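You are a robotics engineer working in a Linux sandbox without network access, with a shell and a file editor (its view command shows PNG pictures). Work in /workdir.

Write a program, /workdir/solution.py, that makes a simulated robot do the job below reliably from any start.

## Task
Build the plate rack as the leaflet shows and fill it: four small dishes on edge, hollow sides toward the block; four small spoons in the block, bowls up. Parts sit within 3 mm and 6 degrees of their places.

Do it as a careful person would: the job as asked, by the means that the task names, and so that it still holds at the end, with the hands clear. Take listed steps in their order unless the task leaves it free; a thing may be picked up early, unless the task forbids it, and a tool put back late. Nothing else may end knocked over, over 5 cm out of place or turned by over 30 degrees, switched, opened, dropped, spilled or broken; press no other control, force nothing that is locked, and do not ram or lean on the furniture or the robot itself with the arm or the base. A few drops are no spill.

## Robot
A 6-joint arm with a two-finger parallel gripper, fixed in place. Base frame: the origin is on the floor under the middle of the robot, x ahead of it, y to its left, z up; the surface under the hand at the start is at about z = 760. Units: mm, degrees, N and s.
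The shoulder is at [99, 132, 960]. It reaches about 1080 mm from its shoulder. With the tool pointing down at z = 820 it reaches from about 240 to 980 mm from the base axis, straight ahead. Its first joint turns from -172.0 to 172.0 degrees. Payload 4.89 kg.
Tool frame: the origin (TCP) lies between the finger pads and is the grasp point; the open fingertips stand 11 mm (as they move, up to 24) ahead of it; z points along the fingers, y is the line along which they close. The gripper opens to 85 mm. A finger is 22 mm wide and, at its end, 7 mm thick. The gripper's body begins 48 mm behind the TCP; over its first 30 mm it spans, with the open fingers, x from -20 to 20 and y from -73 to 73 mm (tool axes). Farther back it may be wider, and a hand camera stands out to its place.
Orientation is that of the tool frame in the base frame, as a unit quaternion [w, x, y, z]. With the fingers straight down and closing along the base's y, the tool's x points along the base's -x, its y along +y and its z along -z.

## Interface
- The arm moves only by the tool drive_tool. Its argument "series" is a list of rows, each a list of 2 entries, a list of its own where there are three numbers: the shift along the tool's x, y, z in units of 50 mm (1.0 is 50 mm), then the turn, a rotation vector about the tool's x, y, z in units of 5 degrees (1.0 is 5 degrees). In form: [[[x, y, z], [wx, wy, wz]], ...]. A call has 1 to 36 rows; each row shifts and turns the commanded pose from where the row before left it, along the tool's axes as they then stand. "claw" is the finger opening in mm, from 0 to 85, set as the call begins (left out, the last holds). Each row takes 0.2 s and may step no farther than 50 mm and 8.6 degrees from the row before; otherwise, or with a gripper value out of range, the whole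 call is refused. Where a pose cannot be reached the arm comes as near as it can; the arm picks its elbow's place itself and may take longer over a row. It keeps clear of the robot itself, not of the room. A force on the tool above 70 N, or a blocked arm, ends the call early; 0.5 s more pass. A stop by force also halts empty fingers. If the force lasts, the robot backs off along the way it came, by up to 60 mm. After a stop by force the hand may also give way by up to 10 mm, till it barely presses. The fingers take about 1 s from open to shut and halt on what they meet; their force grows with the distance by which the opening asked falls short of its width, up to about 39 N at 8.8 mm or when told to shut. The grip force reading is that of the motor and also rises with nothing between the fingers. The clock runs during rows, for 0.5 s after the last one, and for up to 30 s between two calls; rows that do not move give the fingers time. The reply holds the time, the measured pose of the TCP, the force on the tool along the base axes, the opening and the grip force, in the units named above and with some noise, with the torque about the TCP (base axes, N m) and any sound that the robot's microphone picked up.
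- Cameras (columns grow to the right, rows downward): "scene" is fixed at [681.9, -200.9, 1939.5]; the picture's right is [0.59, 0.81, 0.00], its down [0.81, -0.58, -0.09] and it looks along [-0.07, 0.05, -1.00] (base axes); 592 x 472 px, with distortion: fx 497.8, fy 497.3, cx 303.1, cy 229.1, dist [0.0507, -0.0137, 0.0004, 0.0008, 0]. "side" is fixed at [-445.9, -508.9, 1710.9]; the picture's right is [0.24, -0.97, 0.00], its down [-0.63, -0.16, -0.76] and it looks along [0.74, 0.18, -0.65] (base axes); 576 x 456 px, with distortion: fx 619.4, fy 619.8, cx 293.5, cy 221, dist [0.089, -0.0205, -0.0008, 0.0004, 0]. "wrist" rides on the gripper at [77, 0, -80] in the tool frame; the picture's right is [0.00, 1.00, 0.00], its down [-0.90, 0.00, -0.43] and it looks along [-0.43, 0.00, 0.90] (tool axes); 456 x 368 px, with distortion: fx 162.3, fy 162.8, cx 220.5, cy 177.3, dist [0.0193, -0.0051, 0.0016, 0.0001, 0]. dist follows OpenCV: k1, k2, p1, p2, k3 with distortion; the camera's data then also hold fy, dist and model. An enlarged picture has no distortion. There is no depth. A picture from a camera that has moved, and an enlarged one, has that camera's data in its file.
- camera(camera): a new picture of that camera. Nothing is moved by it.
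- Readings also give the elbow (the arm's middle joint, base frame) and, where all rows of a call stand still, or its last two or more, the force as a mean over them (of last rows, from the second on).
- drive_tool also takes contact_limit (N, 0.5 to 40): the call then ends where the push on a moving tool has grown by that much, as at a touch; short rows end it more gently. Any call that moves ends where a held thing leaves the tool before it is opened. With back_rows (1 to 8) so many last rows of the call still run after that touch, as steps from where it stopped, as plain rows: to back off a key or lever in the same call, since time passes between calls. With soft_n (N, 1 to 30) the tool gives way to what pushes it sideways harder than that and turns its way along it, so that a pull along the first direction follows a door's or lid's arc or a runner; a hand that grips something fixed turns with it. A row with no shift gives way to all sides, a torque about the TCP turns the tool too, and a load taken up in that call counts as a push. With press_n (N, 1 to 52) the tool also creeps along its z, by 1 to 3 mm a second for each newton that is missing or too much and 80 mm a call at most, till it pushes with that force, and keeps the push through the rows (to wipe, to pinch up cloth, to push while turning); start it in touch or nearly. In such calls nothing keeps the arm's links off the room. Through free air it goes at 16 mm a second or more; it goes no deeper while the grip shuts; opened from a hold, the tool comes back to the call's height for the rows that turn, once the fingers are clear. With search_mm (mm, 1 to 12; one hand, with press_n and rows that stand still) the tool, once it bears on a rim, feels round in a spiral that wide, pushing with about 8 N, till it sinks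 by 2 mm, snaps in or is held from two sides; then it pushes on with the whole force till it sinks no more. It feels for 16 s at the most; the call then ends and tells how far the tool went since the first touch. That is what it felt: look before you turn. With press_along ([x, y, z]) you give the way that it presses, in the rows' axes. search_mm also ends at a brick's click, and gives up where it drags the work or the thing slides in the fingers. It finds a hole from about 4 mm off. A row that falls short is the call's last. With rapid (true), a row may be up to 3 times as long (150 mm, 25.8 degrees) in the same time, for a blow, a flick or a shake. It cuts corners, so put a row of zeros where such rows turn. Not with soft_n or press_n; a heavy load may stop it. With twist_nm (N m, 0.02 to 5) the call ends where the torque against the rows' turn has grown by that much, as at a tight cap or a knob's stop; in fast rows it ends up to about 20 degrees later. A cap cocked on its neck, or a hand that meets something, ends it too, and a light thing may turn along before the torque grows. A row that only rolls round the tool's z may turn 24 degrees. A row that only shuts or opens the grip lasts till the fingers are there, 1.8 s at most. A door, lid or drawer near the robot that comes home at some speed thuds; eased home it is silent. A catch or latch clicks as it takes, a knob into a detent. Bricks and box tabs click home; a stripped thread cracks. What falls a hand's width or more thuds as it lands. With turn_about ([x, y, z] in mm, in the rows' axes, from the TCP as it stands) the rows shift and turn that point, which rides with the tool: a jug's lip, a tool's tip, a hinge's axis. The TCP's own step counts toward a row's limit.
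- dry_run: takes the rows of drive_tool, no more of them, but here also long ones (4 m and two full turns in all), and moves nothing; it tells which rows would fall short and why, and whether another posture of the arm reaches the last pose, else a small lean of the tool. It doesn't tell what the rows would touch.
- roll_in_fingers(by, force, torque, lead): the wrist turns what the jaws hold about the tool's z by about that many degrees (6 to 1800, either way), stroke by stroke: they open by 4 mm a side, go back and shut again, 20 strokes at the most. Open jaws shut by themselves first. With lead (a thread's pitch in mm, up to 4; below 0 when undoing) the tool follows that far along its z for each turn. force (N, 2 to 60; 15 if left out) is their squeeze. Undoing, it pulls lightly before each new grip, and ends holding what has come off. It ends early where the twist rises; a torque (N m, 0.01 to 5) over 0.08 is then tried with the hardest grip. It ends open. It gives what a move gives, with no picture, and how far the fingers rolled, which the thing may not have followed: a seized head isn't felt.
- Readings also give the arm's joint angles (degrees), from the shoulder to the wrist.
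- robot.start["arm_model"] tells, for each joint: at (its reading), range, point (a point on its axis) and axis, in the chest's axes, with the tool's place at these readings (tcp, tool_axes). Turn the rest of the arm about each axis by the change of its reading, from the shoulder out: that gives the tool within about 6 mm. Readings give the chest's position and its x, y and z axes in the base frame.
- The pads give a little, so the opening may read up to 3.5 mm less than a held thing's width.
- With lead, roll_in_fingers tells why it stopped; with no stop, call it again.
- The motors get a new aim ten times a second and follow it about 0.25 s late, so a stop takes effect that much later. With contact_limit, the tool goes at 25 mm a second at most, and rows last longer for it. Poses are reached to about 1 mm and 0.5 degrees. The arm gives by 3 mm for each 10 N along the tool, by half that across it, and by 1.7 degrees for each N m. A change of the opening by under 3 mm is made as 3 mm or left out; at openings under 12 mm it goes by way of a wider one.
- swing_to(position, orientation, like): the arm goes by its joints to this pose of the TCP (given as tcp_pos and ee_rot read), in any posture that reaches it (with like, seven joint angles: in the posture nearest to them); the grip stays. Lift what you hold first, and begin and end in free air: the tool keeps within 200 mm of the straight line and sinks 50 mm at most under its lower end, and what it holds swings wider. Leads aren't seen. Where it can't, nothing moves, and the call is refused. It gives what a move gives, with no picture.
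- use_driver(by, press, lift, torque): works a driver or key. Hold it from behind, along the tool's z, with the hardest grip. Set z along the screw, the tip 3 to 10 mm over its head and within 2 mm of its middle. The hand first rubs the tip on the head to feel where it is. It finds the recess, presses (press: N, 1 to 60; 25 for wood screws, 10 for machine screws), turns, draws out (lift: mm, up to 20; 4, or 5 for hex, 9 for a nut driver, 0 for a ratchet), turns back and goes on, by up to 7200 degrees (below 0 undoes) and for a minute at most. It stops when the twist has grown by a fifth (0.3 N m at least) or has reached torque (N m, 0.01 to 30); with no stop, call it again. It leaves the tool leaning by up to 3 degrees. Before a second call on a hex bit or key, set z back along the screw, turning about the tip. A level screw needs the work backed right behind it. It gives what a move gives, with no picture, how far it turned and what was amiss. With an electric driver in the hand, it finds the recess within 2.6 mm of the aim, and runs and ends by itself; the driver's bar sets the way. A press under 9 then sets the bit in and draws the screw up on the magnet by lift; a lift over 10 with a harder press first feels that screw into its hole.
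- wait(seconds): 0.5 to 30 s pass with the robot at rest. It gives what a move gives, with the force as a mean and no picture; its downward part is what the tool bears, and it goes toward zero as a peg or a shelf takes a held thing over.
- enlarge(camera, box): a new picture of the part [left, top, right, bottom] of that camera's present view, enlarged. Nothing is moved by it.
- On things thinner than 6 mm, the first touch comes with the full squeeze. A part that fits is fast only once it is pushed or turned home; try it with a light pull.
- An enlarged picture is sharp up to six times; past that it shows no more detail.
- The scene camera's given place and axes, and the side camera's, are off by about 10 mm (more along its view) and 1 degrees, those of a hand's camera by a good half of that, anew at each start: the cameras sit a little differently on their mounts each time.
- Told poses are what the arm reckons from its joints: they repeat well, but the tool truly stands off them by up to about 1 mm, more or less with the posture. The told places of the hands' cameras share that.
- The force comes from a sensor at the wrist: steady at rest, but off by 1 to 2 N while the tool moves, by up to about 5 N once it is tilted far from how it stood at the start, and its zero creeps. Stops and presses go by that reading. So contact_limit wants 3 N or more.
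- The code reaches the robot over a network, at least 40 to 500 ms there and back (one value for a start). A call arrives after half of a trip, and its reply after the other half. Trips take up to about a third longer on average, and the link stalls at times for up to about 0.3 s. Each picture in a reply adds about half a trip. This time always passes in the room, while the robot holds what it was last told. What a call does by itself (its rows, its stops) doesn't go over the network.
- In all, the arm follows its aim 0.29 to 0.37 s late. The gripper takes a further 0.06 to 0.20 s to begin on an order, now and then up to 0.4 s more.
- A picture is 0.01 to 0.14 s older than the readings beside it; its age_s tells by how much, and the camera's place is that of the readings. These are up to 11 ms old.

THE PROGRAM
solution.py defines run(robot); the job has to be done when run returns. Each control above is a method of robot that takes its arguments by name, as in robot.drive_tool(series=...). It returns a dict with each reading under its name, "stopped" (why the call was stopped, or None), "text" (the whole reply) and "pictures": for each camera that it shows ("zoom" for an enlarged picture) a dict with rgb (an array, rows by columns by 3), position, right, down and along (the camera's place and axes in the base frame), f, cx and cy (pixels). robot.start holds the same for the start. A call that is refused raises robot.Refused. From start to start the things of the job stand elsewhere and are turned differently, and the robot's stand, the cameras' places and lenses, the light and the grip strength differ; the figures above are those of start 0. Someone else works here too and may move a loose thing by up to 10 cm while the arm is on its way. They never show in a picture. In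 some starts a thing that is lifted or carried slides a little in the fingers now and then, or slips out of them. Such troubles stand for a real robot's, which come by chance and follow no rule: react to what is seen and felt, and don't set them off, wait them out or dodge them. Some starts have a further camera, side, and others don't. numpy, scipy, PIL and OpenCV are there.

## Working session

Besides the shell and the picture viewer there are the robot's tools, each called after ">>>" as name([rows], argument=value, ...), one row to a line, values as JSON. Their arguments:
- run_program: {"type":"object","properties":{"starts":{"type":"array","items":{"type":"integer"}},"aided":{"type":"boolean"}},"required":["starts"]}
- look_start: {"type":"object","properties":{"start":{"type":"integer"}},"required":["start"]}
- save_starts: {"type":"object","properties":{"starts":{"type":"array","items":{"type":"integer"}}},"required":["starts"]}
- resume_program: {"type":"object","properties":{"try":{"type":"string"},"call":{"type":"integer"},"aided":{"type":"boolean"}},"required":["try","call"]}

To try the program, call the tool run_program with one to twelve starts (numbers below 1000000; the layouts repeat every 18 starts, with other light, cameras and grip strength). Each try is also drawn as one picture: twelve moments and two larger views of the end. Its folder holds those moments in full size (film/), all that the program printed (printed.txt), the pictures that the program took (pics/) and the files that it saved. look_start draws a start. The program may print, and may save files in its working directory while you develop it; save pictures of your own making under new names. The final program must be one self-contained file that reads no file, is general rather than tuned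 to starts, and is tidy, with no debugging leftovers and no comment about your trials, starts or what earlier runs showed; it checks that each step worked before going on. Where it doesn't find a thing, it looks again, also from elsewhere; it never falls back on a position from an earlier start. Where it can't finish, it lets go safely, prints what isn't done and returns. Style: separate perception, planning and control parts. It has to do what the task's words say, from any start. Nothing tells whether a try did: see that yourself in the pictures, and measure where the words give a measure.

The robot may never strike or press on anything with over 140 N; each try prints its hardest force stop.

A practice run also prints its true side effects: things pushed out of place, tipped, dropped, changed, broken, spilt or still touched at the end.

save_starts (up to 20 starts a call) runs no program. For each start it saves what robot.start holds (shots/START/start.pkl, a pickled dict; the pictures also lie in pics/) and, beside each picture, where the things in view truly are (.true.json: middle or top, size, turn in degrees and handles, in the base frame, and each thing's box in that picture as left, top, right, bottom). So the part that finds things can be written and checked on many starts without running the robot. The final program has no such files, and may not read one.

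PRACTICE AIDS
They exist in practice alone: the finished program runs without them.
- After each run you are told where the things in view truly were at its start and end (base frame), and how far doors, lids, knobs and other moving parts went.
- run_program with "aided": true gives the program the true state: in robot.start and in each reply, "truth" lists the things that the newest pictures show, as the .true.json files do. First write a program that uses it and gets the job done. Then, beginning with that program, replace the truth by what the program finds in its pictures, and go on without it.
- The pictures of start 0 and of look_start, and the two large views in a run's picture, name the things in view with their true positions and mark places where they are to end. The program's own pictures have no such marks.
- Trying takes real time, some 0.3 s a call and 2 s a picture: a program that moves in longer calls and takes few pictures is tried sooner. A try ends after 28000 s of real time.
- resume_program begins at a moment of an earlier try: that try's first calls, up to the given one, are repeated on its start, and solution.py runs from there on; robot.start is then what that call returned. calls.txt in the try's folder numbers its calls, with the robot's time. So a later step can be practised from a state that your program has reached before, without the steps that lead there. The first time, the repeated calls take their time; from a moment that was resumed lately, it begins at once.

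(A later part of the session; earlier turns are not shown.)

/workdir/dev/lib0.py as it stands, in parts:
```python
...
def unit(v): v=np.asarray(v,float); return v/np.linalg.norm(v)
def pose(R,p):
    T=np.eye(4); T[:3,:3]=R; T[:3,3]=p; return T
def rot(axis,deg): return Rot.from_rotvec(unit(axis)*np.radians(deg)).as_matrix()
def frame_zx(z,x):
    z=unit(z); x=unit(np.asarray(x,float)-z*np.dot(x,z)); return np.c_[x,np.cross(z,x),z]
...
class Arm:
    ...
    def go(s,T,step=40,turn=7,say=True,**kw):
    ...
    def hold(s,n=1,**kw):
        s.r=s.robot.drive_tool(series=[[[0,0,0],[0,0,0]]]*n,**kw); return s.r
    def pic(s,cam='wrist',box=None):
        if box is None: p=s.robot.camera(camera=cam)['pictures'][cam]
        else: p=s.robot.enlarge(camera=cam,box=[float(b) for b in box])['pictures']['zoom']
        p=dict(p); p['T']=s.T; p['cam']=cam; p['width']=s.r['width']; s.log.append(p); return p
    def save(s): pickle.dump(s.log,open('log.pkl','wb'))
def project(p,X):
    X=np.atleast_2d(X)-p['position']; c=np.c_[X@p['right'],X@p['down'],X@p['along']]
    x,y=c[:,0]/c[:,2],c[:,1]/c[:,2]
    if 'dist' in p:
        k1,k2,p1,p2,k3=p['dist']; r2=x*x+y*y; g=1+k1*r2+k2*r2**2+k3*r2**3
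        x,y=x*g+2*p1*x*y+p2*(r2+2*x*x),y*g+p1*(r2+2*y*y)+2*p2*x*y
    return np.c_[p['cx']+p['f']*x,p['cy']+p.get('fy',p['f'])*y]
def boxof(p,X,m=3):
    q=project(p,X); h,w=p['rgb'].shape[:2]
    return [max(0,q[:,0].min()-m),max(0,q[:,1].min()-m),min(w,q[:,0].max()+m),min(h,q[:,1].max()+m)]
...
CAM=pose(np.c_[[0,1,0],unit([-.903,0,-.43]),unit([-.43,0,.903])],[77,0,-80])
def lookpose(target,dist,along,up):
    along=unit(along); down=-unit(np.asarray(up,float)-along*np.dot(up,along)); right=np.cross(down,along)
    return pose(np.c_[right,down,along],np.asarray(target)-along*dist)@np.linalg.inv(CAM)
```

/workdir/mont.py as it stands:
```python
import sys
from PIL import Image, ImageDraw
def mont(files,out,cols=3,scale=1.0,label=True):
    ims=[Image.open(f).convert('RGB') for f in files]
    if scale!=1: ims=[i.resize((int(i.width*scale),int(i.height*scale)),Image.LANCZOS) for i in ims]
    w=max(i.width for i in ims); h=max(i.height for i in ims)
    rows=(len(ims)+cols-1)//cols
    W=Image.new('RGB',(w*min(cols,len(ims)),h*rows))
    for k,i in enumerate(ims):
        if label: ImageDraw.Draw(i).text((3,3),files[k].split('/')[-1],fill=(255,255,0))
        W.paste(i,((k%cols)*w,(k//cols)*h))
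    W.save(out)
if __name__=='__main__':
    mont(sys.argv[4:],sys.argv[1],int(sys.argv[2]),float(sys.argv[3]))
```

>>> run_program(starts=[0], aided=true)

```text
start 0: the program ran to its end; ended at 38 s after 34 calls; force stops 0; side effects: none; picture: runs/005_start0/film.png
truly, at the start (base frame, mm): plate rack base middle [606.0, -216.0, 776.0], turned -131.0 degrees; wire divider middle [464.0, -384.0, 833.0], turned -135.0 degrees; wire divider middle [442.0, -407.0, 833.0], turned -135.0 degrees; wire divider middle [419.0, -429.0, 833.0], turned -135.0 degrees; wire divider middle [396.0, -452.0, 833.0], turned -135.0 degrees; wire divider middle [374.0, -475.0, 833.0], turned -135.0 degrees; small steel dish middle [868.0, 112.0, 777.0], turned 47.0 degrees; small steel dish middle [755.0, -10.0, 777.0], turned 47.0 degrees; small steel dish middle [1042.0, 26.0, 777.0], turned 57.0 degrees; small steel dish middle [877.0, -122.0, 777.0], turned 47.0 degrees; spoon block middle [386.0, -321.0, 798.0], turned -48.0 degrees; small steel spoon middle [318.0, -464.0, 778.0], turned -135.0 degrees; small steel spoon middle [296.0, -487.0, 778.0], turned -135.0 degrees; small steel spoon middle [273.0, -509.0, 778.0], turned -135.0 degrees; small steel spoon middle [250.0, -532.0, 778.0], turned -135.0 degrees; large blue board middle [873.0, -5.0, 764.0], turned -133.0 degrees
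truly, at the end (base frame, mm): plate rack base middle [606.0, -216.0, 776.0], turned -131.0 degrees; wire divider middle [464.0, -384.0, 833.0], turned -135.0 degrees; wire divider middle [442.0, -407.0, 833.0], turned -135.0 degrees; wire divider middle [419.0, -429.0, 833.0], turned -135.0 degrees; wire divider middle [396.0, -452.0, 833.0], turned -135.0 degrees; wire divider middle [374.0, -475.0, 833.0], turned -135.0 degrees; small steel dish middle [868.0, 112.0, 777.0], turned 47.0 degrees; small steel dish middle [755.0, -10.0, 777.0], turned 47.0 degrees; small steel dish middle [1042.0, 26.0, 777.0], turned 57.0 degrees; small steel dish middle [877.0, -122.0, 777.0], turned 47.0 degrees; spoon block middle [386.0, -321.0, 798.0], turned -48.0 degrees; small steel spoon middle [318.0, -464.0, 778.0], turned -135.0 degrees; small steel spoon middle [296.0, -487.0, 778.0], turned -135.0 degrees; small steel spoon middle [273.0, -509.0, 778.0], turned -135.0 degrees; small steel spoon middle [250.0, -532.0, 778.0], turned -135.0 degrees; large blue board middle [873.0, -5.0, 764.0], turned -133.0 degrees
<class 'list'> [{'name': 'plate rack base', 'centre': [606.0, -216.0, 776.0], 'size': [300.0, 150.0, 32.0], 'yaw': -131.0, 'tilt': 0, 'foot_top_z': [760.0, 792.0]}, {'name': 'wire divider', 'centre': [464.0, -384.0, 833.0], 'size': [6.0, 124.0, 130.0], 'yaw': -135.0, 'tilt': 3, 'foot_top_z': [768.0, 898.0]}, {'nam
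t2.3 err [-0.17 -0.43 -0.2 ] [0.09 0.21 0.18] F [0.0, 0.4, -0.3] w 85.1 0.0 
clock: 3.7
tcp_pos: [563.5, -173.8, 1079.8]
ee_rot: [-0.001, 0.384, 0.924, -0.001]
wrist_force: [-0.1, 0.7, 0.1]
mean force: [-0.14, 0.52, -0.15]
moment: [-0.09, -0.01, 0.0]
width: 85.1
grip_force: 0.1
joint angles: [-33.5, 4.0, 0.0, 95.1, 98.9, 90.2, 11.6]
elbow: [87.9, -9.9, 1384.1]
joints allow a turn about the tool's z of: [160.0, -180.0]
chest position: [-0.1, 0.1, 960.1]
chest axes: [[1.0, 0.0, 0.0], [0.0, 1.0, 0.0], [0.0, 0.0, 1.0]]
t5.6 err [0.54 0.16 0.2 ] [-0.21  0.09 -0.33] F [-0.3, -0.2, 0.5] w 85.1 0.1 
t8.7 err [0.44 0.36 0.1 ] [-0.26 -0.02  0.28] F [-0.2, -0.1, 0.5] w 85.1 0.1 
t9.9 err [ 0.04 -0.44  0.2 ] [ 0.32 -0.13 -0.23] F [0.2, 0.0, 0.3] w 85.1 0.0 
t11.0 err [-0.3   0.31 -0.5 ] [-0.26 -0.02  0.28] F [-0.8, 0.3, -0.1] w 85.1 0.1 
t12.2 err [-0.35 -0.04  0.2 ] [ 0.32 -0.13 -0.33] F [0.0, 0.3, 0.0] w 85.1 0.1 
t13.8 err [ 0.64 -0.14  0.1 ] [0.04 0.11 0.13] F [0.2, 0.5, 0.2] w 0.0 4.7 
t17.3 err [-1.06  0.06 -0.3 ] [-0.11  0.04  0.13] F [0.2, 0.4, -0.2] w 85.1 0.1 
t19.5 err [ 0.24 -0.04 -0.3 ] [-0.15 -0.06  0.03] F [-0.3, 0.3, -0.2] w 85.1 0.0 
t22.1 err [ 0.2  -0.19  0.1 ] [-0.11  0.04  0.03] F [0.0, -0.1, -0.7] w 85.1 0.0 
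t24.5 err [0.14 0.26 0.7 ] [-0.04 -0.11  0.03] F [0.3, -0.4, -0.3] w 85.1 0.1 
t27.6 err [-0.46  0.06 -1.1 ] [0.26 0.02 0.03] F [-0.7, 0.3, 0.4] w 85.1 0.0 
t29.1 err [ 0.11 -0.01  0.2 ] [ 0.11 -0.04  0.03] F [-0.1, -0.1, 0.4] w 85.1 0.1 
t31.6 err [-0.06 -0.04 -0.4 ] [0.26 0.02 0.03] F [-0.2, 0.0, -0.7] w 85.1 0.0 
t35.4 err [-1.26  1.46  2.8 ] [-0.21  0.09  0.03] F [-0.2, 0.1, 0.3] w 85.1 0.1 
t37.0 err [ 0.34 -0.74  0.6 ] [-0.27  0.24  0.03] F [-0.1, -0.1, 0.3] w 85.1 0.0
```

```bash
cd /workdir; ls runs/005_start0/ runs/005_start0/pics | tr '\n' ' '; python3 mont.py pics/a.png 4 1 $(ls runs/005_start0/pics/*.png | grep -v 000_ | head -12)
```

```text
runs/005_start0/: calls.txt film film.png log.pkl pics printed.txt solution.py  runs/005_start0/pics: 000_scene.json 000_scene.png 000_side.json 000_side.png 000_wrist.json 000_wrist.png 005_wrist.json 005_wrist.png 006_zoom.json 006_zoom.png 007_wrist.json 007_wrist.png 008_zoom.json 008_zoom.png 015_wrist.json 015_wrist.png 016_zoom.json 016_zoom.png 017_zoom.json 017_zoom.png 021_wrist.json 021_wrist.png 022_zoom.json 022_zoom.png 024_wrist.json 024_wrist.png 026_zoom.json 026_zoom.png 028_wrist.json 028_wrist.png 029_zoom.json 029_zoom.png 033_wrist.json 033_wrist.png 034_zoom.json 034_zoom.png 039_wrist.json 039_wrist.png 040_zoom.json 040_zoom.png 
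```

View /workdir/pics/a.png

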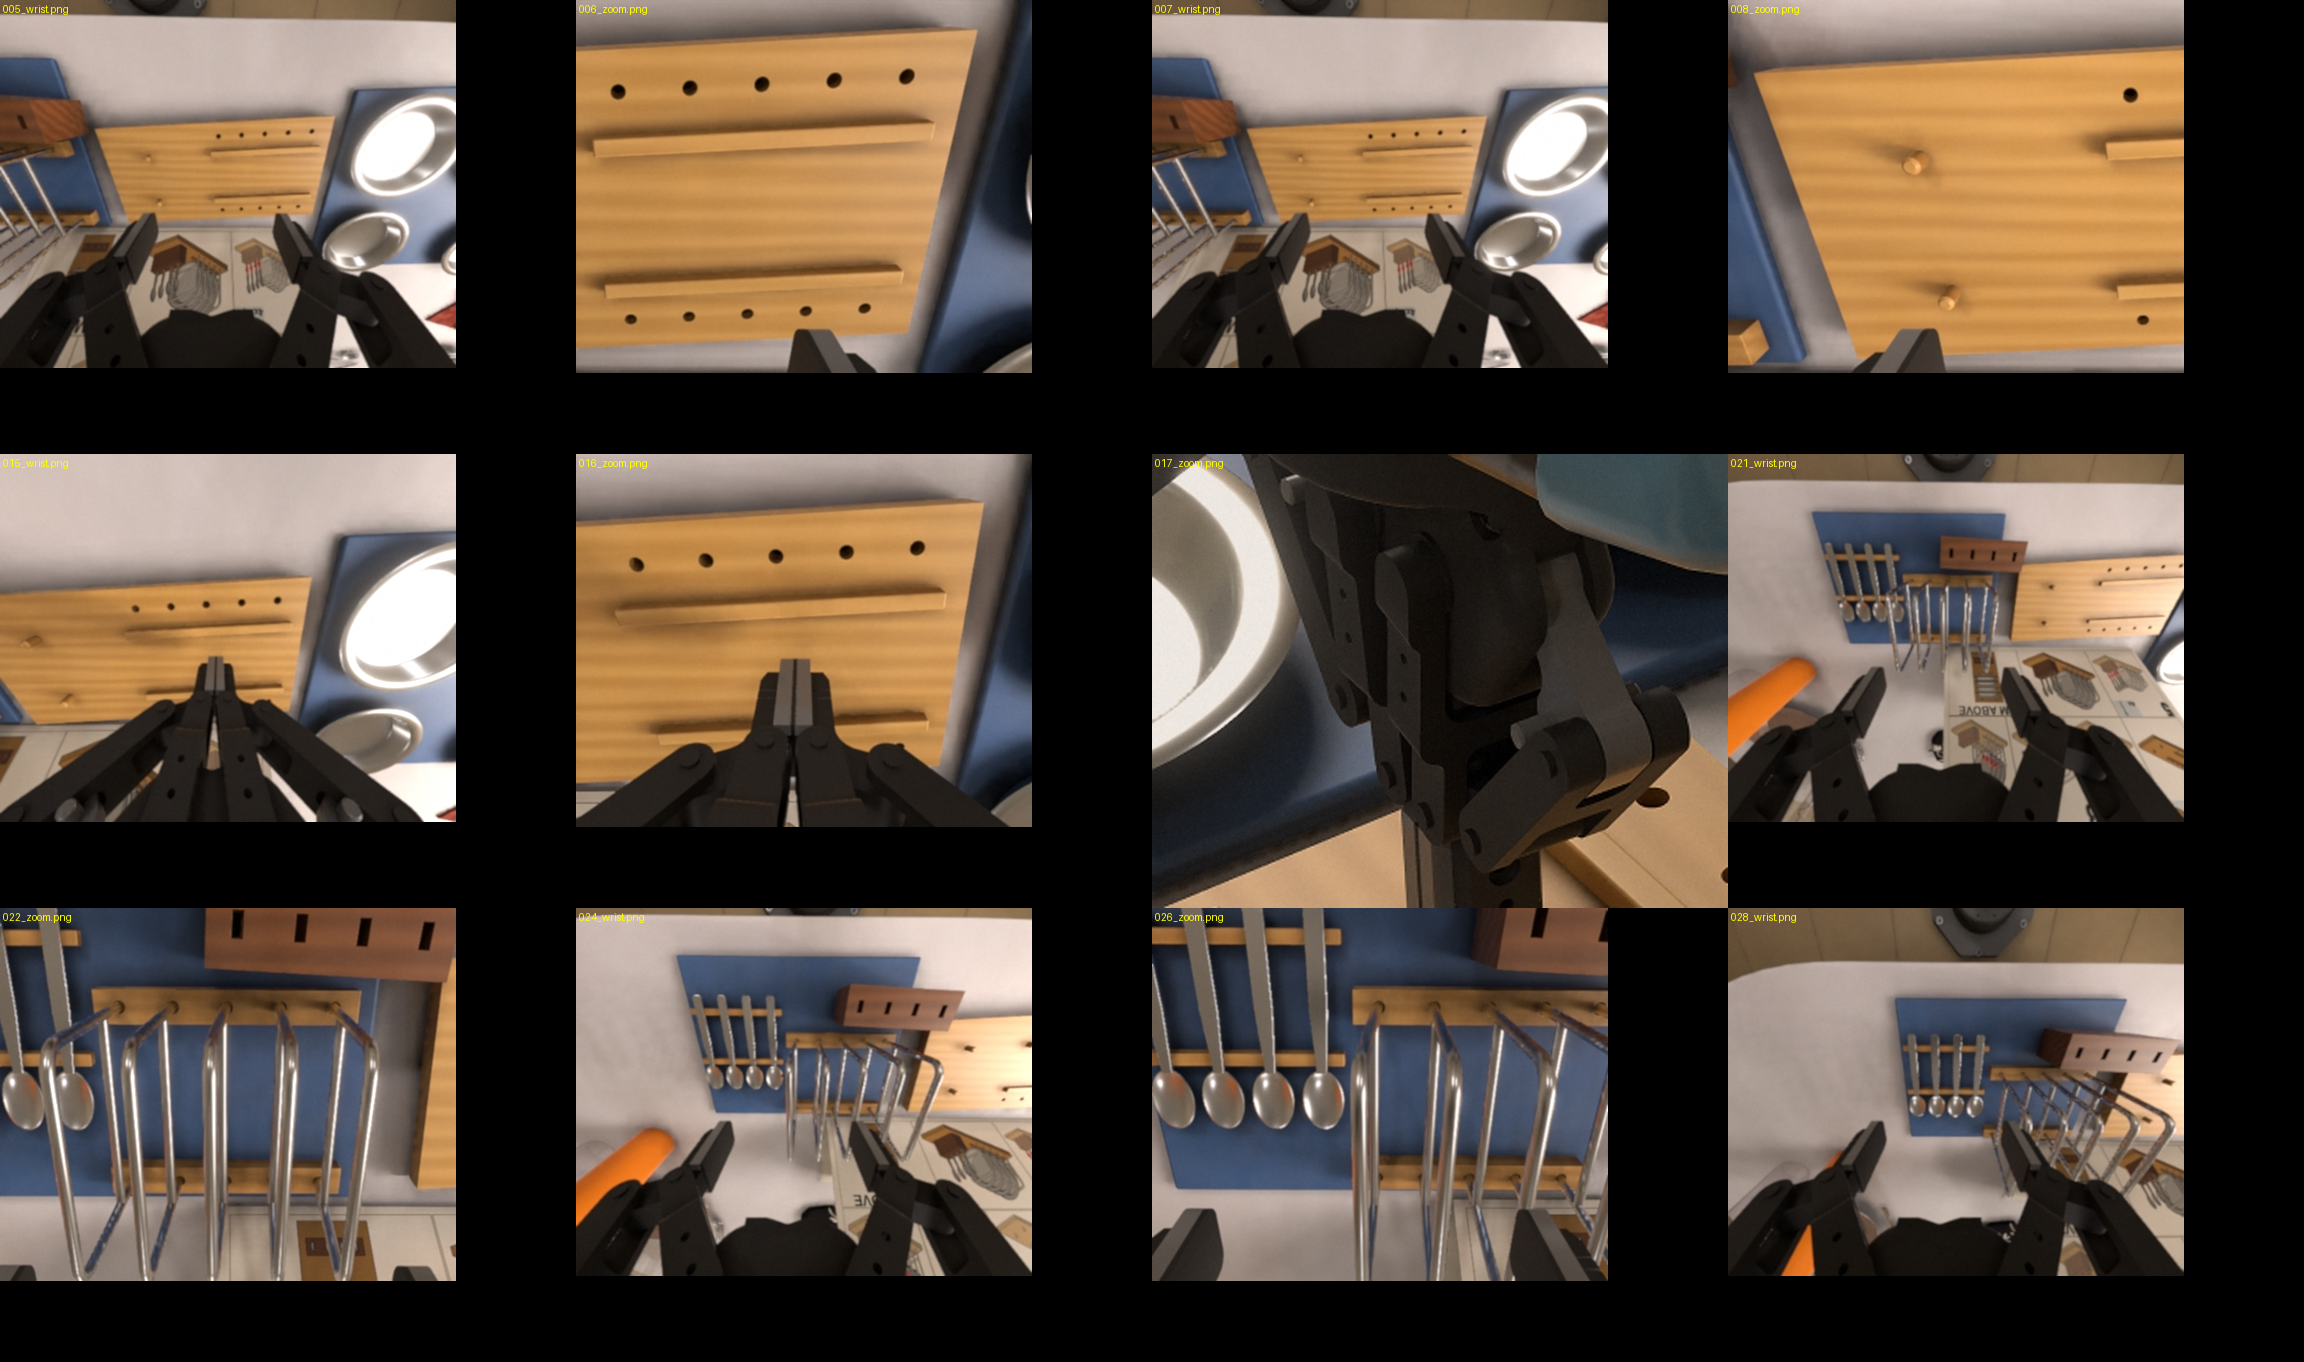

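```bash
cd /workdir; P=runs/005_start0/pics; python3 mont.py pics/a.png 3 1 $P/029_zoom.png $P/034_zoom.png $P/040_zoom.png
```

```text
(no output)
```

View /workdir/pics/a.png

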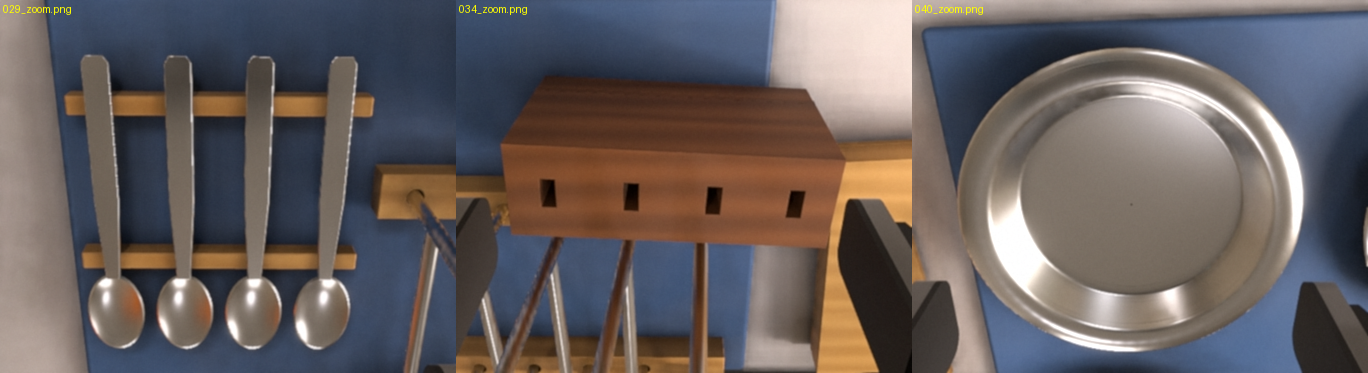

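```bash
cd /workdir && cat > dev/e2.py <<'E'
def run(robot):
    a=Arm(robot)
    B=np.array([606,-216,780.]); u=rot(Z,4)@U; v=rot(Z,4)@V
    base=robot.start['pictures']['wrist']
    def shot(pts,m=3):
        p=dict(base); C=a.T@CAM
        p.update(position=C[:3,3],right=C[:3,0],down=C[:3,1],along=C[:3,2])
        return a.pic('wrist',boxof(p,pts,m))
    H=B-u*70
    pts=[H+u*i*75+v*j*68 for i in(-1,1) for j in(-1,1)]
    a.go(pose(frame_zx(-Z,-V),B+[0,0,300]-V*60),claw=0)
    for yaw,tilt,d in [(0,0,200),(0,25,200),(0,-15,260),(60,10,200),(120,10,230),(165,10,230),(90,30,220),(0,10,300),(-60,10,200),(-120,10,230),(-90,30,220),(0,0,150)]:
        x=rot(Z,yaw)@(-v)
        along=-Z*np.cos(np.radians(tilt))-x*np.sin(np.radians(tilt))
        T=lookpose(H+(-x*15),d,along,x)
        a.go(T,say=False); a.hold(1)
        shot(pts); print(yaw,tilt,d,a.r['joint angles'],a.r['tcp_pos'])
    a.go(pose(frame_zx(-Z,-V),B+[0,0,130]-V*20))
    print('small moves')
    for k in range(3): r=a.hold(2); print(r['tcp_pos'],r['ee_rot'])
    for d in [.3,.3,.3,.3,.3,-.3,-.3,-.3,-.3,-.3,2,2,-2,-2]:
        p0=a.T; a.r=robot.drive_tool(series=[[[d/50,0,0],[0,0,0]],[[0,0,0],[0,0,0]]]); E=np.linalg.inv(p0)@a.T
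        print(d,E[:3,3],np.degrees(Rot.from_matrix(E[:3,:3]).as_rotvec()),a.r['joint angles'])
    for d in [.2,.2,.2,.2,-.2,-.2,-.2,-.2,1,-1]:
        p0=a.T; a.r=robot.drive_tool(series=[[[0,0,0],[0,0,d/5]],[[0,0,0],[0,0,0]]]); E=np.linalg.inv(p0)@a.T
        print('rz',d,E[:3,3],np.degrees(Rot.from_matrix(E[:3,:3]).as_rotvec()),a.r['joint angles'])
    # leaflet
    L=np.array([614,-233,760.])+U*69
    n=unit(-V*np.cos(np.radians(27))+Z*np.sin(np.radians(27))); upl=np.cross(U,-n); upl*=np.sign(upl[2])
    c=L+V*89+U*135+upl*70
    a.go(pose(frame_zx(-Z,-V),B+[0,0,300]-V*60))
    T=lookpose(c,300,unit(V-Z*1.3),Z)
    T=lookpose(c,260,unit(V-Z*0.9),Z-V)
    a.go(T); a.pic(); shot([c+U*i*60+upl*j*65 for i in(-1,1) for j in(-1,1)])
    shot([c+U*i*30+upl*(j*25+20) for i in(-1,1) for j in(-1,1)])
    a.save()
E
cat dev/lib0.py dev/e2.py > solution.py
```

```text
(no output)
```

>>> run_program(starts=[0])

```text
start 0: the program ran to its end; ended at 103 s after 70 calls; force stops 0; side effects: none; picture: runs/006_start0/film.png
truly, at the start (base frame, mm): plate rack base middle [606.0, -216.0, 776.0], turned -131.0 degrees; wire divider middle [464.0, -384.0, 833.0], turned -135.0 degrees; wire divider middle [442.0, -407.0, 833.0], turned -135.0 degrees; wire divider middle [419.0, -429.0, 833.0], turned -135.0 degrees; wire divider middle [396.0, -452.0, 833.0], turned -135.0 degrees; wire divider middle [374.0, -475.0, 833.0], turned -135.0 degrees; small steel dish middle [868.0, 112.0, 777.0], turned 47.0 degrees; small steel dish middle [755.0, -10.0, 777.0], turned 47.0 degrees; small steel dish middle [1042.0, 26.0, 777.0], turned 57.0 degrees; small steel dish middle [877.0, -122.0, 777.0], turned 47.0 degrees; spoon block middle [386.0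, -321.0, 798.0], turned -48.0 degrees; small steel spoon middle [318.0, -464.0, 778.0], turned -135.0 degrees; small steel spoon middle [296.0, -487.0, 778.0], turned -135.0 degrees; small steel spoon middle [273.0, -509.0, 778.0], turned -135.0 degrees; small steel spoon middle [250.0, -532.0, 778.0], turned -135.0 degrees; large blue board middle [873.0, -5.0, 764.0], turned -133.0 degrees
truly, at the end (base frame, mm): plate rack base middle [570.0, -164.0, 776.0], turned -132.0 degrees; wire divider middle [463.0, -386.0, 833.0], turned -135.0 degrees; wire divider middle [442.0, -407.0, 833.0], turned -135.0 degrees; wire divider middle [419.0, -429.0, 833.0], turned -135.0 degrees; wire divider middle [396.0, -452.0, 833.0], turned -135.0 degrees; wire divider middle [374.0, -475.0, 833.0], turned -135.0 degrees; small steel dish middle [868.0, 112.0, 777.0], turned 47.0 degrees; small steel dish middle [755.0, -10.0, 777.0], turned 47.0 degrees; small steel dish middle [1042.0, 26.0, 777.0], turned 57.0 degrees; small steel dish middle [877.0, -122.0, 777.0], turned 47.0 degrees; spoon block middle [386.0, -321.0, 798.0], turned -48.0 degrees; small steel spoon middle [318.0, -464.0, 778.0], turned -135.0 degrees; small steel spoon middle [296.0, -487.0, 778.0], turned -135.0 degrees; small steel spoon middle [273.0, -509.0, 778.0], turned -135.0 degrees; small steel spoon middle [250.0, -532.0, 778.0], turned -135.0 degrees; small blue board middle [350.0, -442.0, 771.0], turned -135.0 degrees
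0, 0.0, 112.1, 137.2, 77.5, 126.8] [625.8, -171.9, 908.4]
-90 30 220 [-25.2, 24.9, 0.0, 96.5, 120.2, 94.3, 105.8] [659.7, -154.2, 897.6]
0 0 150 [-30.6, 45.4, 0.0, 70.8, 91.0, 85.6, 9.4] [689.9, -195.5, 824.1]
t56.4 err [-0.26 -0.14 -0.5 ] [-0.24 -0.27  0.03] F [-0.1, 0.1, -0.7] w 0.0 30.3 
small moves
[591.8, -201.9, 909.3] [0.002, 0.383, 0.924, 0.0]
[591.8, -201.9, 909.3] [0.002, 0.383, 0.924, 0.0]
[591.8, -201.9, 909.3] [0.002, 0.383, 0.924, 0.0]
0.3 [-0.  0.  0.] [0. 0. 0.] [-34.5, 17.0, 0.0, 106.3, 123.5, 89.9, 10.5]
0.3 [-0.  0.  0.] [0. 0. 0.] [-34.5, 17.0, 0.0, 106.3, 123.5, 89.9, 10.5]
0.3 [-0.  0.  0.] [0. 0. 0.] [-34.5, 17.0, 0.0, 106.3, 123.5, 89.9, 10.5]
0.3 [ 0.99 -0.28 -0.1 ] [0. 0. 0.] [-34.5, 16.9, 0.0, 106.5, 123.6, 89.9, 10.5]
0.3 [0. 0. 0.] [0. 0. 0.] [-34.5, 16.9, 0.0, 106.5, 123.6, 89.9, 10.5]
-0.3 [0. 0. 0.] [0. 0. 0.] [-34.5, 16.9, 0.0, 106.5, 123.6, 89.9, 10.5]
-0.3 [0. 0. 0.] [0. 0. 0.] [-34.5, 16.9, 0.0, 106.5, 123.6, 89.9, 10.5]
-0.3 [-0.78 -0.64 -0.3 ] [0. 0. 0.] [-34.5, 16.9, 0.0, 106.4, 123.5, 89.9, 10.4]
-0.3 [0. 0. 0.] [0. 0. 0.] [-34.5, 16.9, 0.0, 106.4, 123.5, 89.9, 10.4]
-0.3 [0. 0. 0.] [0. 0. 0.] [-34.5, 16.9, 0.0, 106.4, 123.5, 89.9, 10.4]
2 [ 0.99 -0.14  0.1 ] [0. 0. 0.] [-34.5, 16.8, 0.0, 106.5, 123.6, 89.9, 10.4]
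2 [ 2.05  0.64 -0.21] [0. 0. 0.] [-34.4, 16.6, 0.0, 106.8, 123.6, 89.9, 10.5]
-2 [-2.19 -0.64 -0.09] [0. 0. 0.] [-34.5, 16.8, 0.0, 106.5, 123.5, 89.9, 10.4]
-2 [-1.56  0.42  0.11] [0. 0. 0.] [-34.5, 17.0, 0.0, 106.2, 123.4, 89.9, 10.4]
rz 0.2 [0. 0. 0.] [0. 0. 0.] [-34.5, 17.0, 0.0, 106.2, 123.4, 89.9, 10.4]
rz 0.2 [-0.   0.  -0.1] [ 0.   -0.    0.51] [-34.5, 17.0, 0.0, 106.2, 123.5, 89.9, 10.9]
rz 0.2 [ 0. -0.  0.] [ 0. -0. -0.] [-34.5, 17.0, 0.0, 106.2, 123.5, 89.9, 10.9]
rz 0.2 [ 0. -0.  0.] [ 0. -0. -0.] [-34.5, 17.0, 0.0, 106.2, 123.5, 89.9, 10.9]
rz -0.2 [ 0. -0.  0.] [ 0. -0. -0.] [-34.5, 17.0, 0.0, 106.2, 123.5, 89.9, 10.9]
rz -0.2 [ 0. -0.  0.] [ 0. -0. -0.] [-34.5, 17.0, 0.0, 106.2, 123.5, 89.9, 10.9]
rz -0.2 [ 0. -0.  0.] [ 0. -0. -0.] [-34.5, 17.0, 0.0, 106.2, 123.5, 89.9, 10.9]
rz -0.2 [ 0. -0.  0.] [-0.    0.   -0.62] [-34.5, 17.0, 0.0, 106.2, 123.4, 89.9, 10.4]
rz 1 [-0. -0.  0.] [ 0.   -0.    1.08] [-34.5, 17.0, 0.0, 106.2, 123.5, 89.9, 11.4]
rz -1 [-0.07  0.07  0.  ] [-0.    0.   -1.08] [-34.5, 17.0, 0.0, 106.2, 123.5, 89.9, 10.4]
t95.8 err [-0.17 -0.23 -0.4 ] [-0.11  0.04  0.03] F [-0.2, 0.1, -0.3] w 0.0 29.6 
t102.0 err [-0.35  0.55  0.27] [0.27 0.03 0.08] F [-2.3, 1.1, -0.4] w 0.0 30.3
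```

```bash
cd /workdir; head -14 runs/006_start0/printed.txt; python3 mont.py pics/a.png 5 0.7 $(ls runs/006_start0/pics/*.png | grep -v 000_ | head -15); grep -n enlarge runs/006_start0/calls.txt | tr '\n' ' '
```

```text
t2.3 err [-0.37 -0.23  0.1 ] [ 0.04  0.11 -0.08] F [-0.2, 0.4, 0.0] w 0.0 30.1 
0 0 200 [-30.7, 42.3, 0.0, 68.4, 85.9, 85.6, 9.6] [690.3, -196.1, 875.1]
0 25 200 [-28.4, 25.4, 0.0, 98.7, 123.7, 89.6, 12.8] [656.6, -167.8, 880.7]
0 -15 260 [-31.7, 58.9, 0.0, 32.7, 51.5, 84.1, 6.8] [719.5, -221.1, 920.2]
60 10 200 [-21.9, 34.0, 0.0, 83.2, 105.3, 100.4, -39.8] [683.2, -152.8, 879.8]
120 10 230 [-19.3, 23.6, 0.0, 99.0, 124.7, 105.3, -98.7] [657.5, -135.4, 908.7]
165 10 230 [-23.2, 17.6, 0.0, 111.4, 142.0, 98.5, -147.9] [636.4, -139.7, 908.4]
90 30 220 [-31.0, 22.1, 0.0, 101.4, 124.2, 85.4, -80.1] [644.1, -172.2, 897.1]
0 10 300 [-29.6, 27.7, 0.0, 76.9, 89.6, 87.0, 10.8] [663.9, -174.1, 977.9]
-60 10 200 [-36.6, 26.3, 0.0, 97.3, 116.8, 76.3, 63.6] [645.1, -196.0, 879.6]
-120 10 230 [-35.3, 16.0, 0.0, 112.1, 137.2, 77.5, 126.8] [625.8, -171.9, 908.4]
-90 30 220 [-25.2, 24.9, 0.0, 96.5, 120.2, 94.3, 105.8] [659.7, -154.2, 897.6]
0 0 150 [-30.6, 45.4, 0.0, 70.8, 91.0, 85.6, 9.4] [689.9, -195.5, 824.1]
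t56.4 err [-0.26 -0.14 -0.5 ] [-0.24 -0.27  0.03] F [-0.1, 0.1, -0.7] w 0.0 30.3 
4:4 6.1 s enlarge 7:7 9.4 s enlarge 10:10 13.2 s enlarge 13:13 17.8 s enlarge 16:16 22.2 s enlarge 19:19 26.1 s enlarge 22:22 31.1 s enlarge 25:25 36.5 s enlarge 28:28 41.0 s enlarge 31:31 45.3 s enlarge 34:34 49.1 s enlarge 37:37 54.5 s enlarge 69:69 102.7 s enlarge 70:70 103.2 s enlarge 
```

View /workdir/pics/a.png

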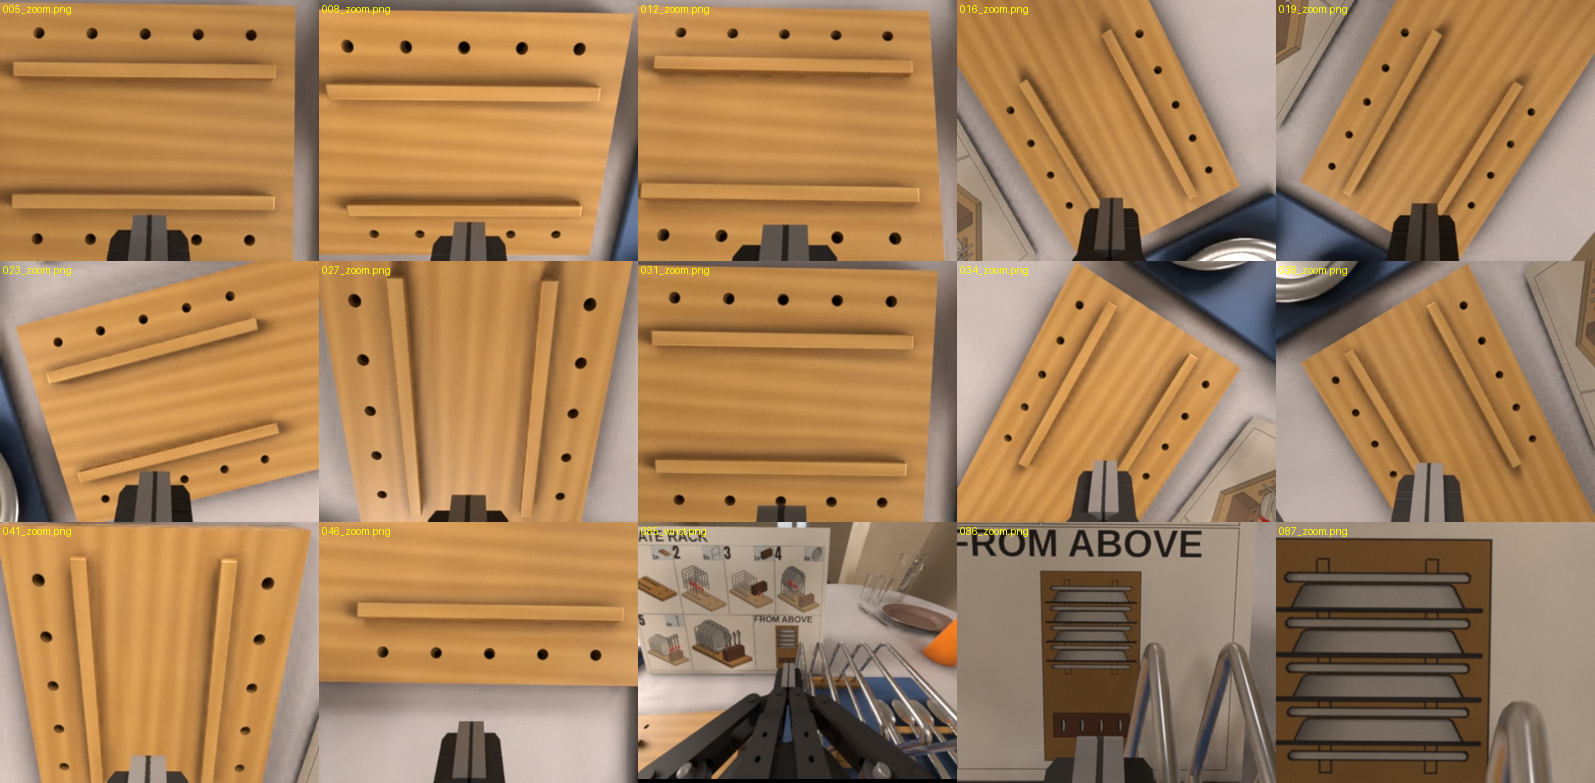

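```bash
cd /workdir; cat > dev/ba.py <<'E'
exec(open('dev/lib0.py').read())
from scipy.optimize import least_squares
from scipy import ndimage as ndi
log=pickle.load(open('runs/006_start0/log.pkl','rb'))
def dots(p):
    im=p['rgb'].astype(np.float32); g=im[...,0]
    k=cv2.getStructuringElement(cv2.MORPH_ELLIPSE,(31,31))
    bg=cv2.morphologyEx(cv2.GaussianBlur(g,(0,0),1),cv2.MORPH_CLOSE,k)
    bgb=cv2.morphologyEx(cv2.GaussianBlur(im[...,2],(0,0),1),cv2.MORPH_CLOSE,k)
    ratio=g/np.maximum(bg,1)
    m=(ratio<0.68)&(bg>1.5*bgb)
    lab,n=ndi.label(m); out=[]
    for i,sl in enumerate(ndi.find_objects(lab)):
        a=(lab[sl]==i+1).sum()
        if a<25 or a>500: continue
        mm=ndi.binary_dilation(lab==i+1,iterations=2)
        w=np.clip((0.85-ratio)/0.35,0,1)*mm
        ys,xs=np.nonzero(w); ww=w[ys,xs]
        out.append([np.average(xs,weights=ww),np.average(ys,weights=ww),ww.sum()])
    return np.array(out)
B=np.array([606,-216,780.])
def holes(b,g):
    R=rot(Z,b[3]); return np.array([R@[g[0]+g[1]*i,j*g[2],0]+b[:3] for j in(-1,1) for i in range(5)])
def cam(p,h):
    R=np.c_[p['right'],p['down'],p['along']]
    q=dict(p); R2=R@Rot.from_rotvec(np.radians(h[3:6])).as_matrix()
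    q.update(position=p['position']+R@h[:3],right=R2[:,0],down=R2[:,1],along=R2[:,2]); return q
b0=np.r_[B,-131]; g0=[-128,32,59]
obs=[]
for p in log[:11]:
    d=dots(p); q=project(p,holes(b0,g0))
    best=None
    for i in range(10):
        for dd in d:
            sh=dd[:2]-q[i]
            D=np.linalg.norm(q[:,None]+sh-d[None,:,:2],axis=2); sc=(np.exp(-D.min(1)**2/200)).sum()
            if best is None or sc>best[0]: best=(sc,D)
    D=best[1]; idx=[i for i in range(10) if D[i].min()<15]
    obs.append((p,idx,d[D.argmin(1)[idx]]))
    C=np.linalg.inv(p['T'])@pose(np.c_[p['right'],p['down'],p['along']],p['position'])
    print(len(d),len(idx),C[:3,3],C[:3,2]*100,C[:3,0]*100,p['f'])
def res(x):
    return np.concatenate([((project(cam(p,x[4:10]),holes(x[:4],[-128,x[10],x[11]])[i])-d[:,:2])/p['f']*220).ravel() for p,i,d in obs])
s=least_squares(res,np.r_[b0,np.zeros(6),32,59],loss='soft_l1',f_scale=0.3); print(s.x, np.sqrt((s.fun**2).mean()))
k=0
for p,i,d in obs:
    r=s.fun[k:k+2*len(i)].reshape(-1,2); k+=2*len(i); 
    X=holes(s.x[:4],[-128,32,59])[i]; c=cam(p,s.x[4:10]); z=(X-c['position'])@c['along']; cosang=np.abs((X-c['position'])[:,2])/z
    print(r.mean(0),r.std(0),'dia',np.median(2*np.sqrt(d[:,2]/np.pi/cosang)*z/p['f']))
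np.save('dev/he0.npy',s.x)
E
python3 dev/ba.py; python3 -c "
from PIL import Image
Image.open('/workdir/runs/006_start0/pics/087_zoom.png').crop((0,20,320,372)).resize((960,1056),Image.BICUBIC).save('/workdir/pics/a.png')"
```

```text
16 6 [ 77.96  -0.75 -79.66] [-43.24   0.26  90.17] [  0.12 100.    -0.24] 518.3
12 5 [ 77.65  -0.71 -80.11] [-43.14   0.4   90.21] [  0.29 100.    -0.29] 482.3
15 7 [ 77.63  -0.44 -79.43] [-43.05   0.06  90.27] [  0.14 100.    -0.01] 699.0
14 8 [ 77.86   0.85 -79.76] [-43.13  -0.02  90.22] [  0.05 100.     0.05] 358.1
22 8 [ 76.79   1.39 -79.91] [-43.08  -0.07  90.24] [ 0.   99.99  0.08] 409.0
21 8 [ 76.26   1.24 -80.26] [-43.    -0.25  90.28] [  0.16 100.     0.35] 472.1
19 8 [ 77.42   0.81 -80.4 ] [-43.02  -0.07  90.27] [  0.19 100.     0.17] 537.8
13 8 [ 77.69  -0.85 -80.2 ] [-43.01   0.19  90.28] [  0.31 100.    -0.06] 754.6
14 8 [ 76.87  -0.92 -80.06] [-42.94   0.27  90.31] [ 0.32 99.99 -0.15] 356.4
16 8 [ 76.11  -0.21 -80.48] [-42.88   0.02  90.34] [ 0.23 99.99  0.09] 409.5
18 8 [ 76.46  -1.2  -79.87] [-42.81   0.23  90.37] [  0.23 100.    -0.13] 539.3
[ 609.38 -220.59  768.39 -130.37    3.78   72.54   10.39   13.04    0.35   -1.03   30.81   60.29] 10.365633551682427
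[  0.39 -16.39] [3.25 3.08] dia 7.451986762073972
[  0.44 -26.69] [2.33 3.37] dia 7.109996105610835
[ 0.06 -1.95] [1.27 3.43] dia 7.1645578402913
[10.4   2.23] [1.99 3.13] dia 6.787040492542099
[-17.76   1.96] [1.24 2.34] dia 6.638272121549577
[ -0.95 -22.89] [2.29 1.38] dia 7.006653462778368
[-4.9   0.19] [4.9  1.28] dia 6.828324451561828
[-0.15 -0.4 ] [1.08 0.47] dia 6.1339390201467126
[-10.1    1.53] [1.62 2.83] dia 6.597747813288041
[17.52  2.18] [1.1  1.86] dia 6.597295614960821
[5.39 0.69] [4.11 0.92] dia 6.515986808781464
```

View /workdir/pics/a.png

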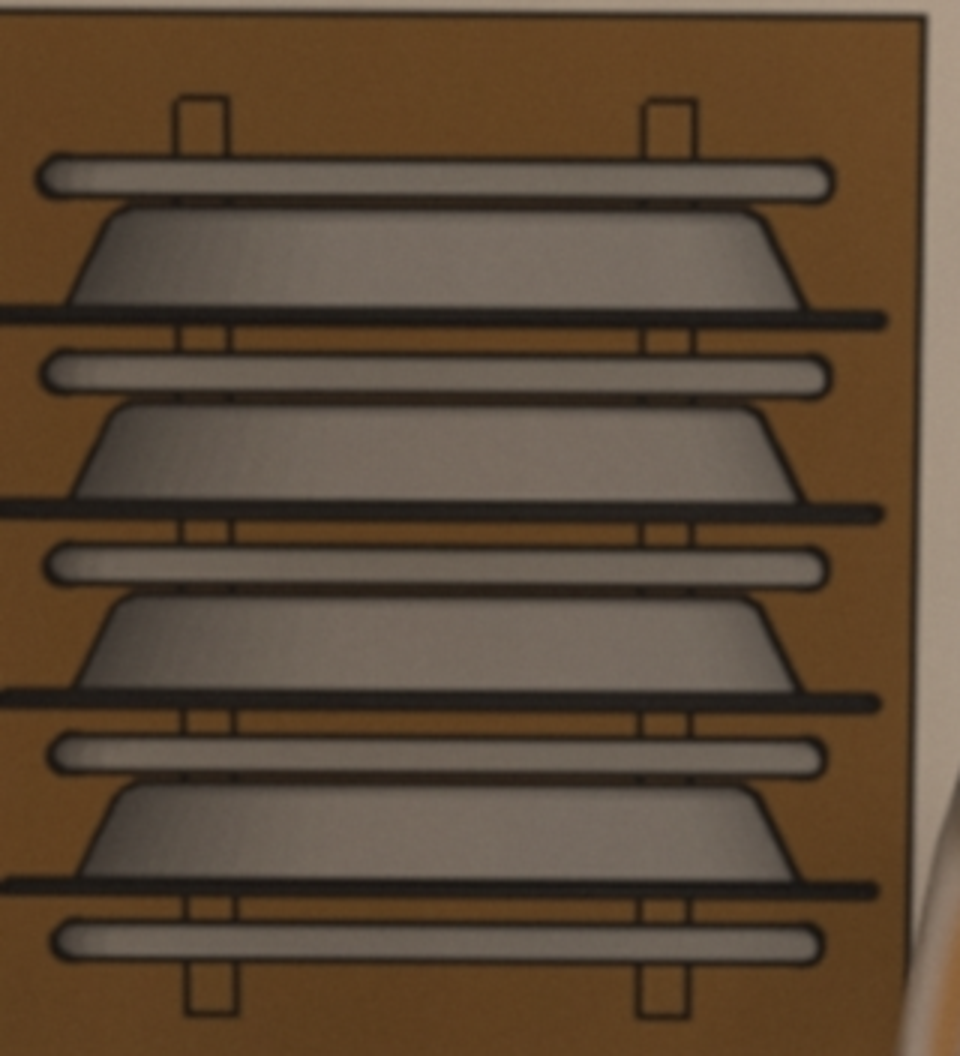

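```bash
cd /workdir; python3 - <<'E'
s=open('dev/ba.py').read()
s=s.replace("-128","-124").replace("sc=(np.exp(-D.min(1)**2/200)).sum()","sc=(np.exp(-D.min(1)**2/200)).sum()-np.linalg.norm(sh)/30")
s=s.replace("    print(len(d),len(idx),C[:3,3],C[:3,2]*100,C[:3,0]*100,p['f'])","    print(len(d),len(idx),p['position']-(p['T']@CAM)[:3,3])")
s+='''
def cam2(p,h):
    C=p['T']@CAM; q=dict(p); q.update(position=C[:3,3],right=C[:3,0],down=C[:3,1],along=C[:3,2]); return cam(q,h)
def res2(x):
    return np.concatenate([((project(cam2(p,x[4:10]),holes(x[:4],[-124,x[10],x[11]])[i])-d[:,:2])/p['f']*220).ravel() for p,i,d in obs])
s=least_squares(res2,np.r_[b0,np.zeros(6),32,59],loss='soft_l1',f_scale=0.3); print(s.x, np.sqrt((s.fun**2).mean()))
def cam3(p,h):
    C=p['T']@CAM; q=dict(p); q.update(position=p['T'][:3,3]+np.c_[p['right'],p['down'],p['along']]@CAM[:3,:3].T@CAM[:3,3]); return cam(q,h)
def res3(x):
    return np.concatenate([((project(cam3(p,x[4:10]),holes(x[:4],[-124,x[10],x[11]])[i])-d[:,:2])/p['f']*220).ravel() for p,i,d in obs])
s=least_squares(res3,np.r_[b0,np.zeros(6),32,59],loss='soft_l1',f_scale=0.3); print(s.x, np.sqrt((s.fun**2).mean()))
'''
open('dev/ba.py','w').write(s)
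E
python3 dev/ba.py
```

```text
16 6 [-1.26  0.1   0.1 ]
12 5 [-0.96 -0.11  0.11]
15 7 [-0.93  0.22 -0.02]
14 8 [-1.13  0.51 -0.  ]
22 8 [-1.33  0.44 -0.14]
21 8 [-1.47 -0.03  0.06]
19 8 [-0.91  0.19  0.37]
13 9 [-1.02 -0.24  0.38]
14 9 [-0.93  0.04  0.02]
16 9 [-1.   -0.12  0.23]
18 9 [-1.26  0.37 -0.09]
[ 582.16 -200.93  767.21 -152.66    4.6    39.19   -5.43    7.43   -4.48   20.66   31.54   62.27] 7.190801372369526
[-8.06 -5.45] [3.51 2.56] dia 7.357485301869179
[-12.19 -12.15] [0.84 2.7 ] dia 6.213874008525217
[0.36 1.49] [3.01 2.17] dia 7.078697123651871
[10.08  5.23] [2.29 2.43] dia 7.004402620521418
[-5.01  5.64] [1.08 1.78] dia 6.819254885697076
[ 15.55 -12.05] [1.65 0.29] dia 7.014763491908509
[-0.91  2.4 ] [3.72 1.64] dia 7.029414580414737
[-0.91 -0.22] [0.57 0.79] dia 6.558304142678321
[-2.24  0.39] [1.73 2.43] dia 6.727138959178137
[11.95  0.77] [1.08 1.19] dia 6.747895135341256
[ 3.26 -1.94] [2.34 1.72] dia 6.3403863443486115
[ 581.29 -200.75  767.32 -153.33    2.86   36.12    0.47    7.14   -4.19   21.32   30.72   60.7 ] 7.193231513658507
[ 581.91 -200.78  767.24 -153.18    3.65   37.03   -1.54    7.19   -4.36   21.25   31.     61.25] 7.26868350764124
```

```bash
cd /workdir; cat >> dev/ba.py <<'E'
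ims=[]
for p,i,d in obs[:8]:
    im=p['rgb'].copy()
    for k,q in enumerate(project(p,holes(b0,g0))): cv2.putText(im,str(k),tuple(np.int32(q)),0,0.5,(0,0,255),1)
    for k,q in zip(i,d): cv2.putText(im,str(k),tuple(np.int32(q[:2])),0,0.5,(0,255,0),1)
    ims.append(im[:368])
cv2.imwrite('pics/a.png',cv2.resize(np.vstack([np.hstack(ims[:4]),np.hstack(ims[4:])])[...,::-1],None,fx=.75,fy=.75,interpolation=cv2.INTER_AREA))
E
python3 dev/ba.py >/dev/null
```

```text
(no output)
```

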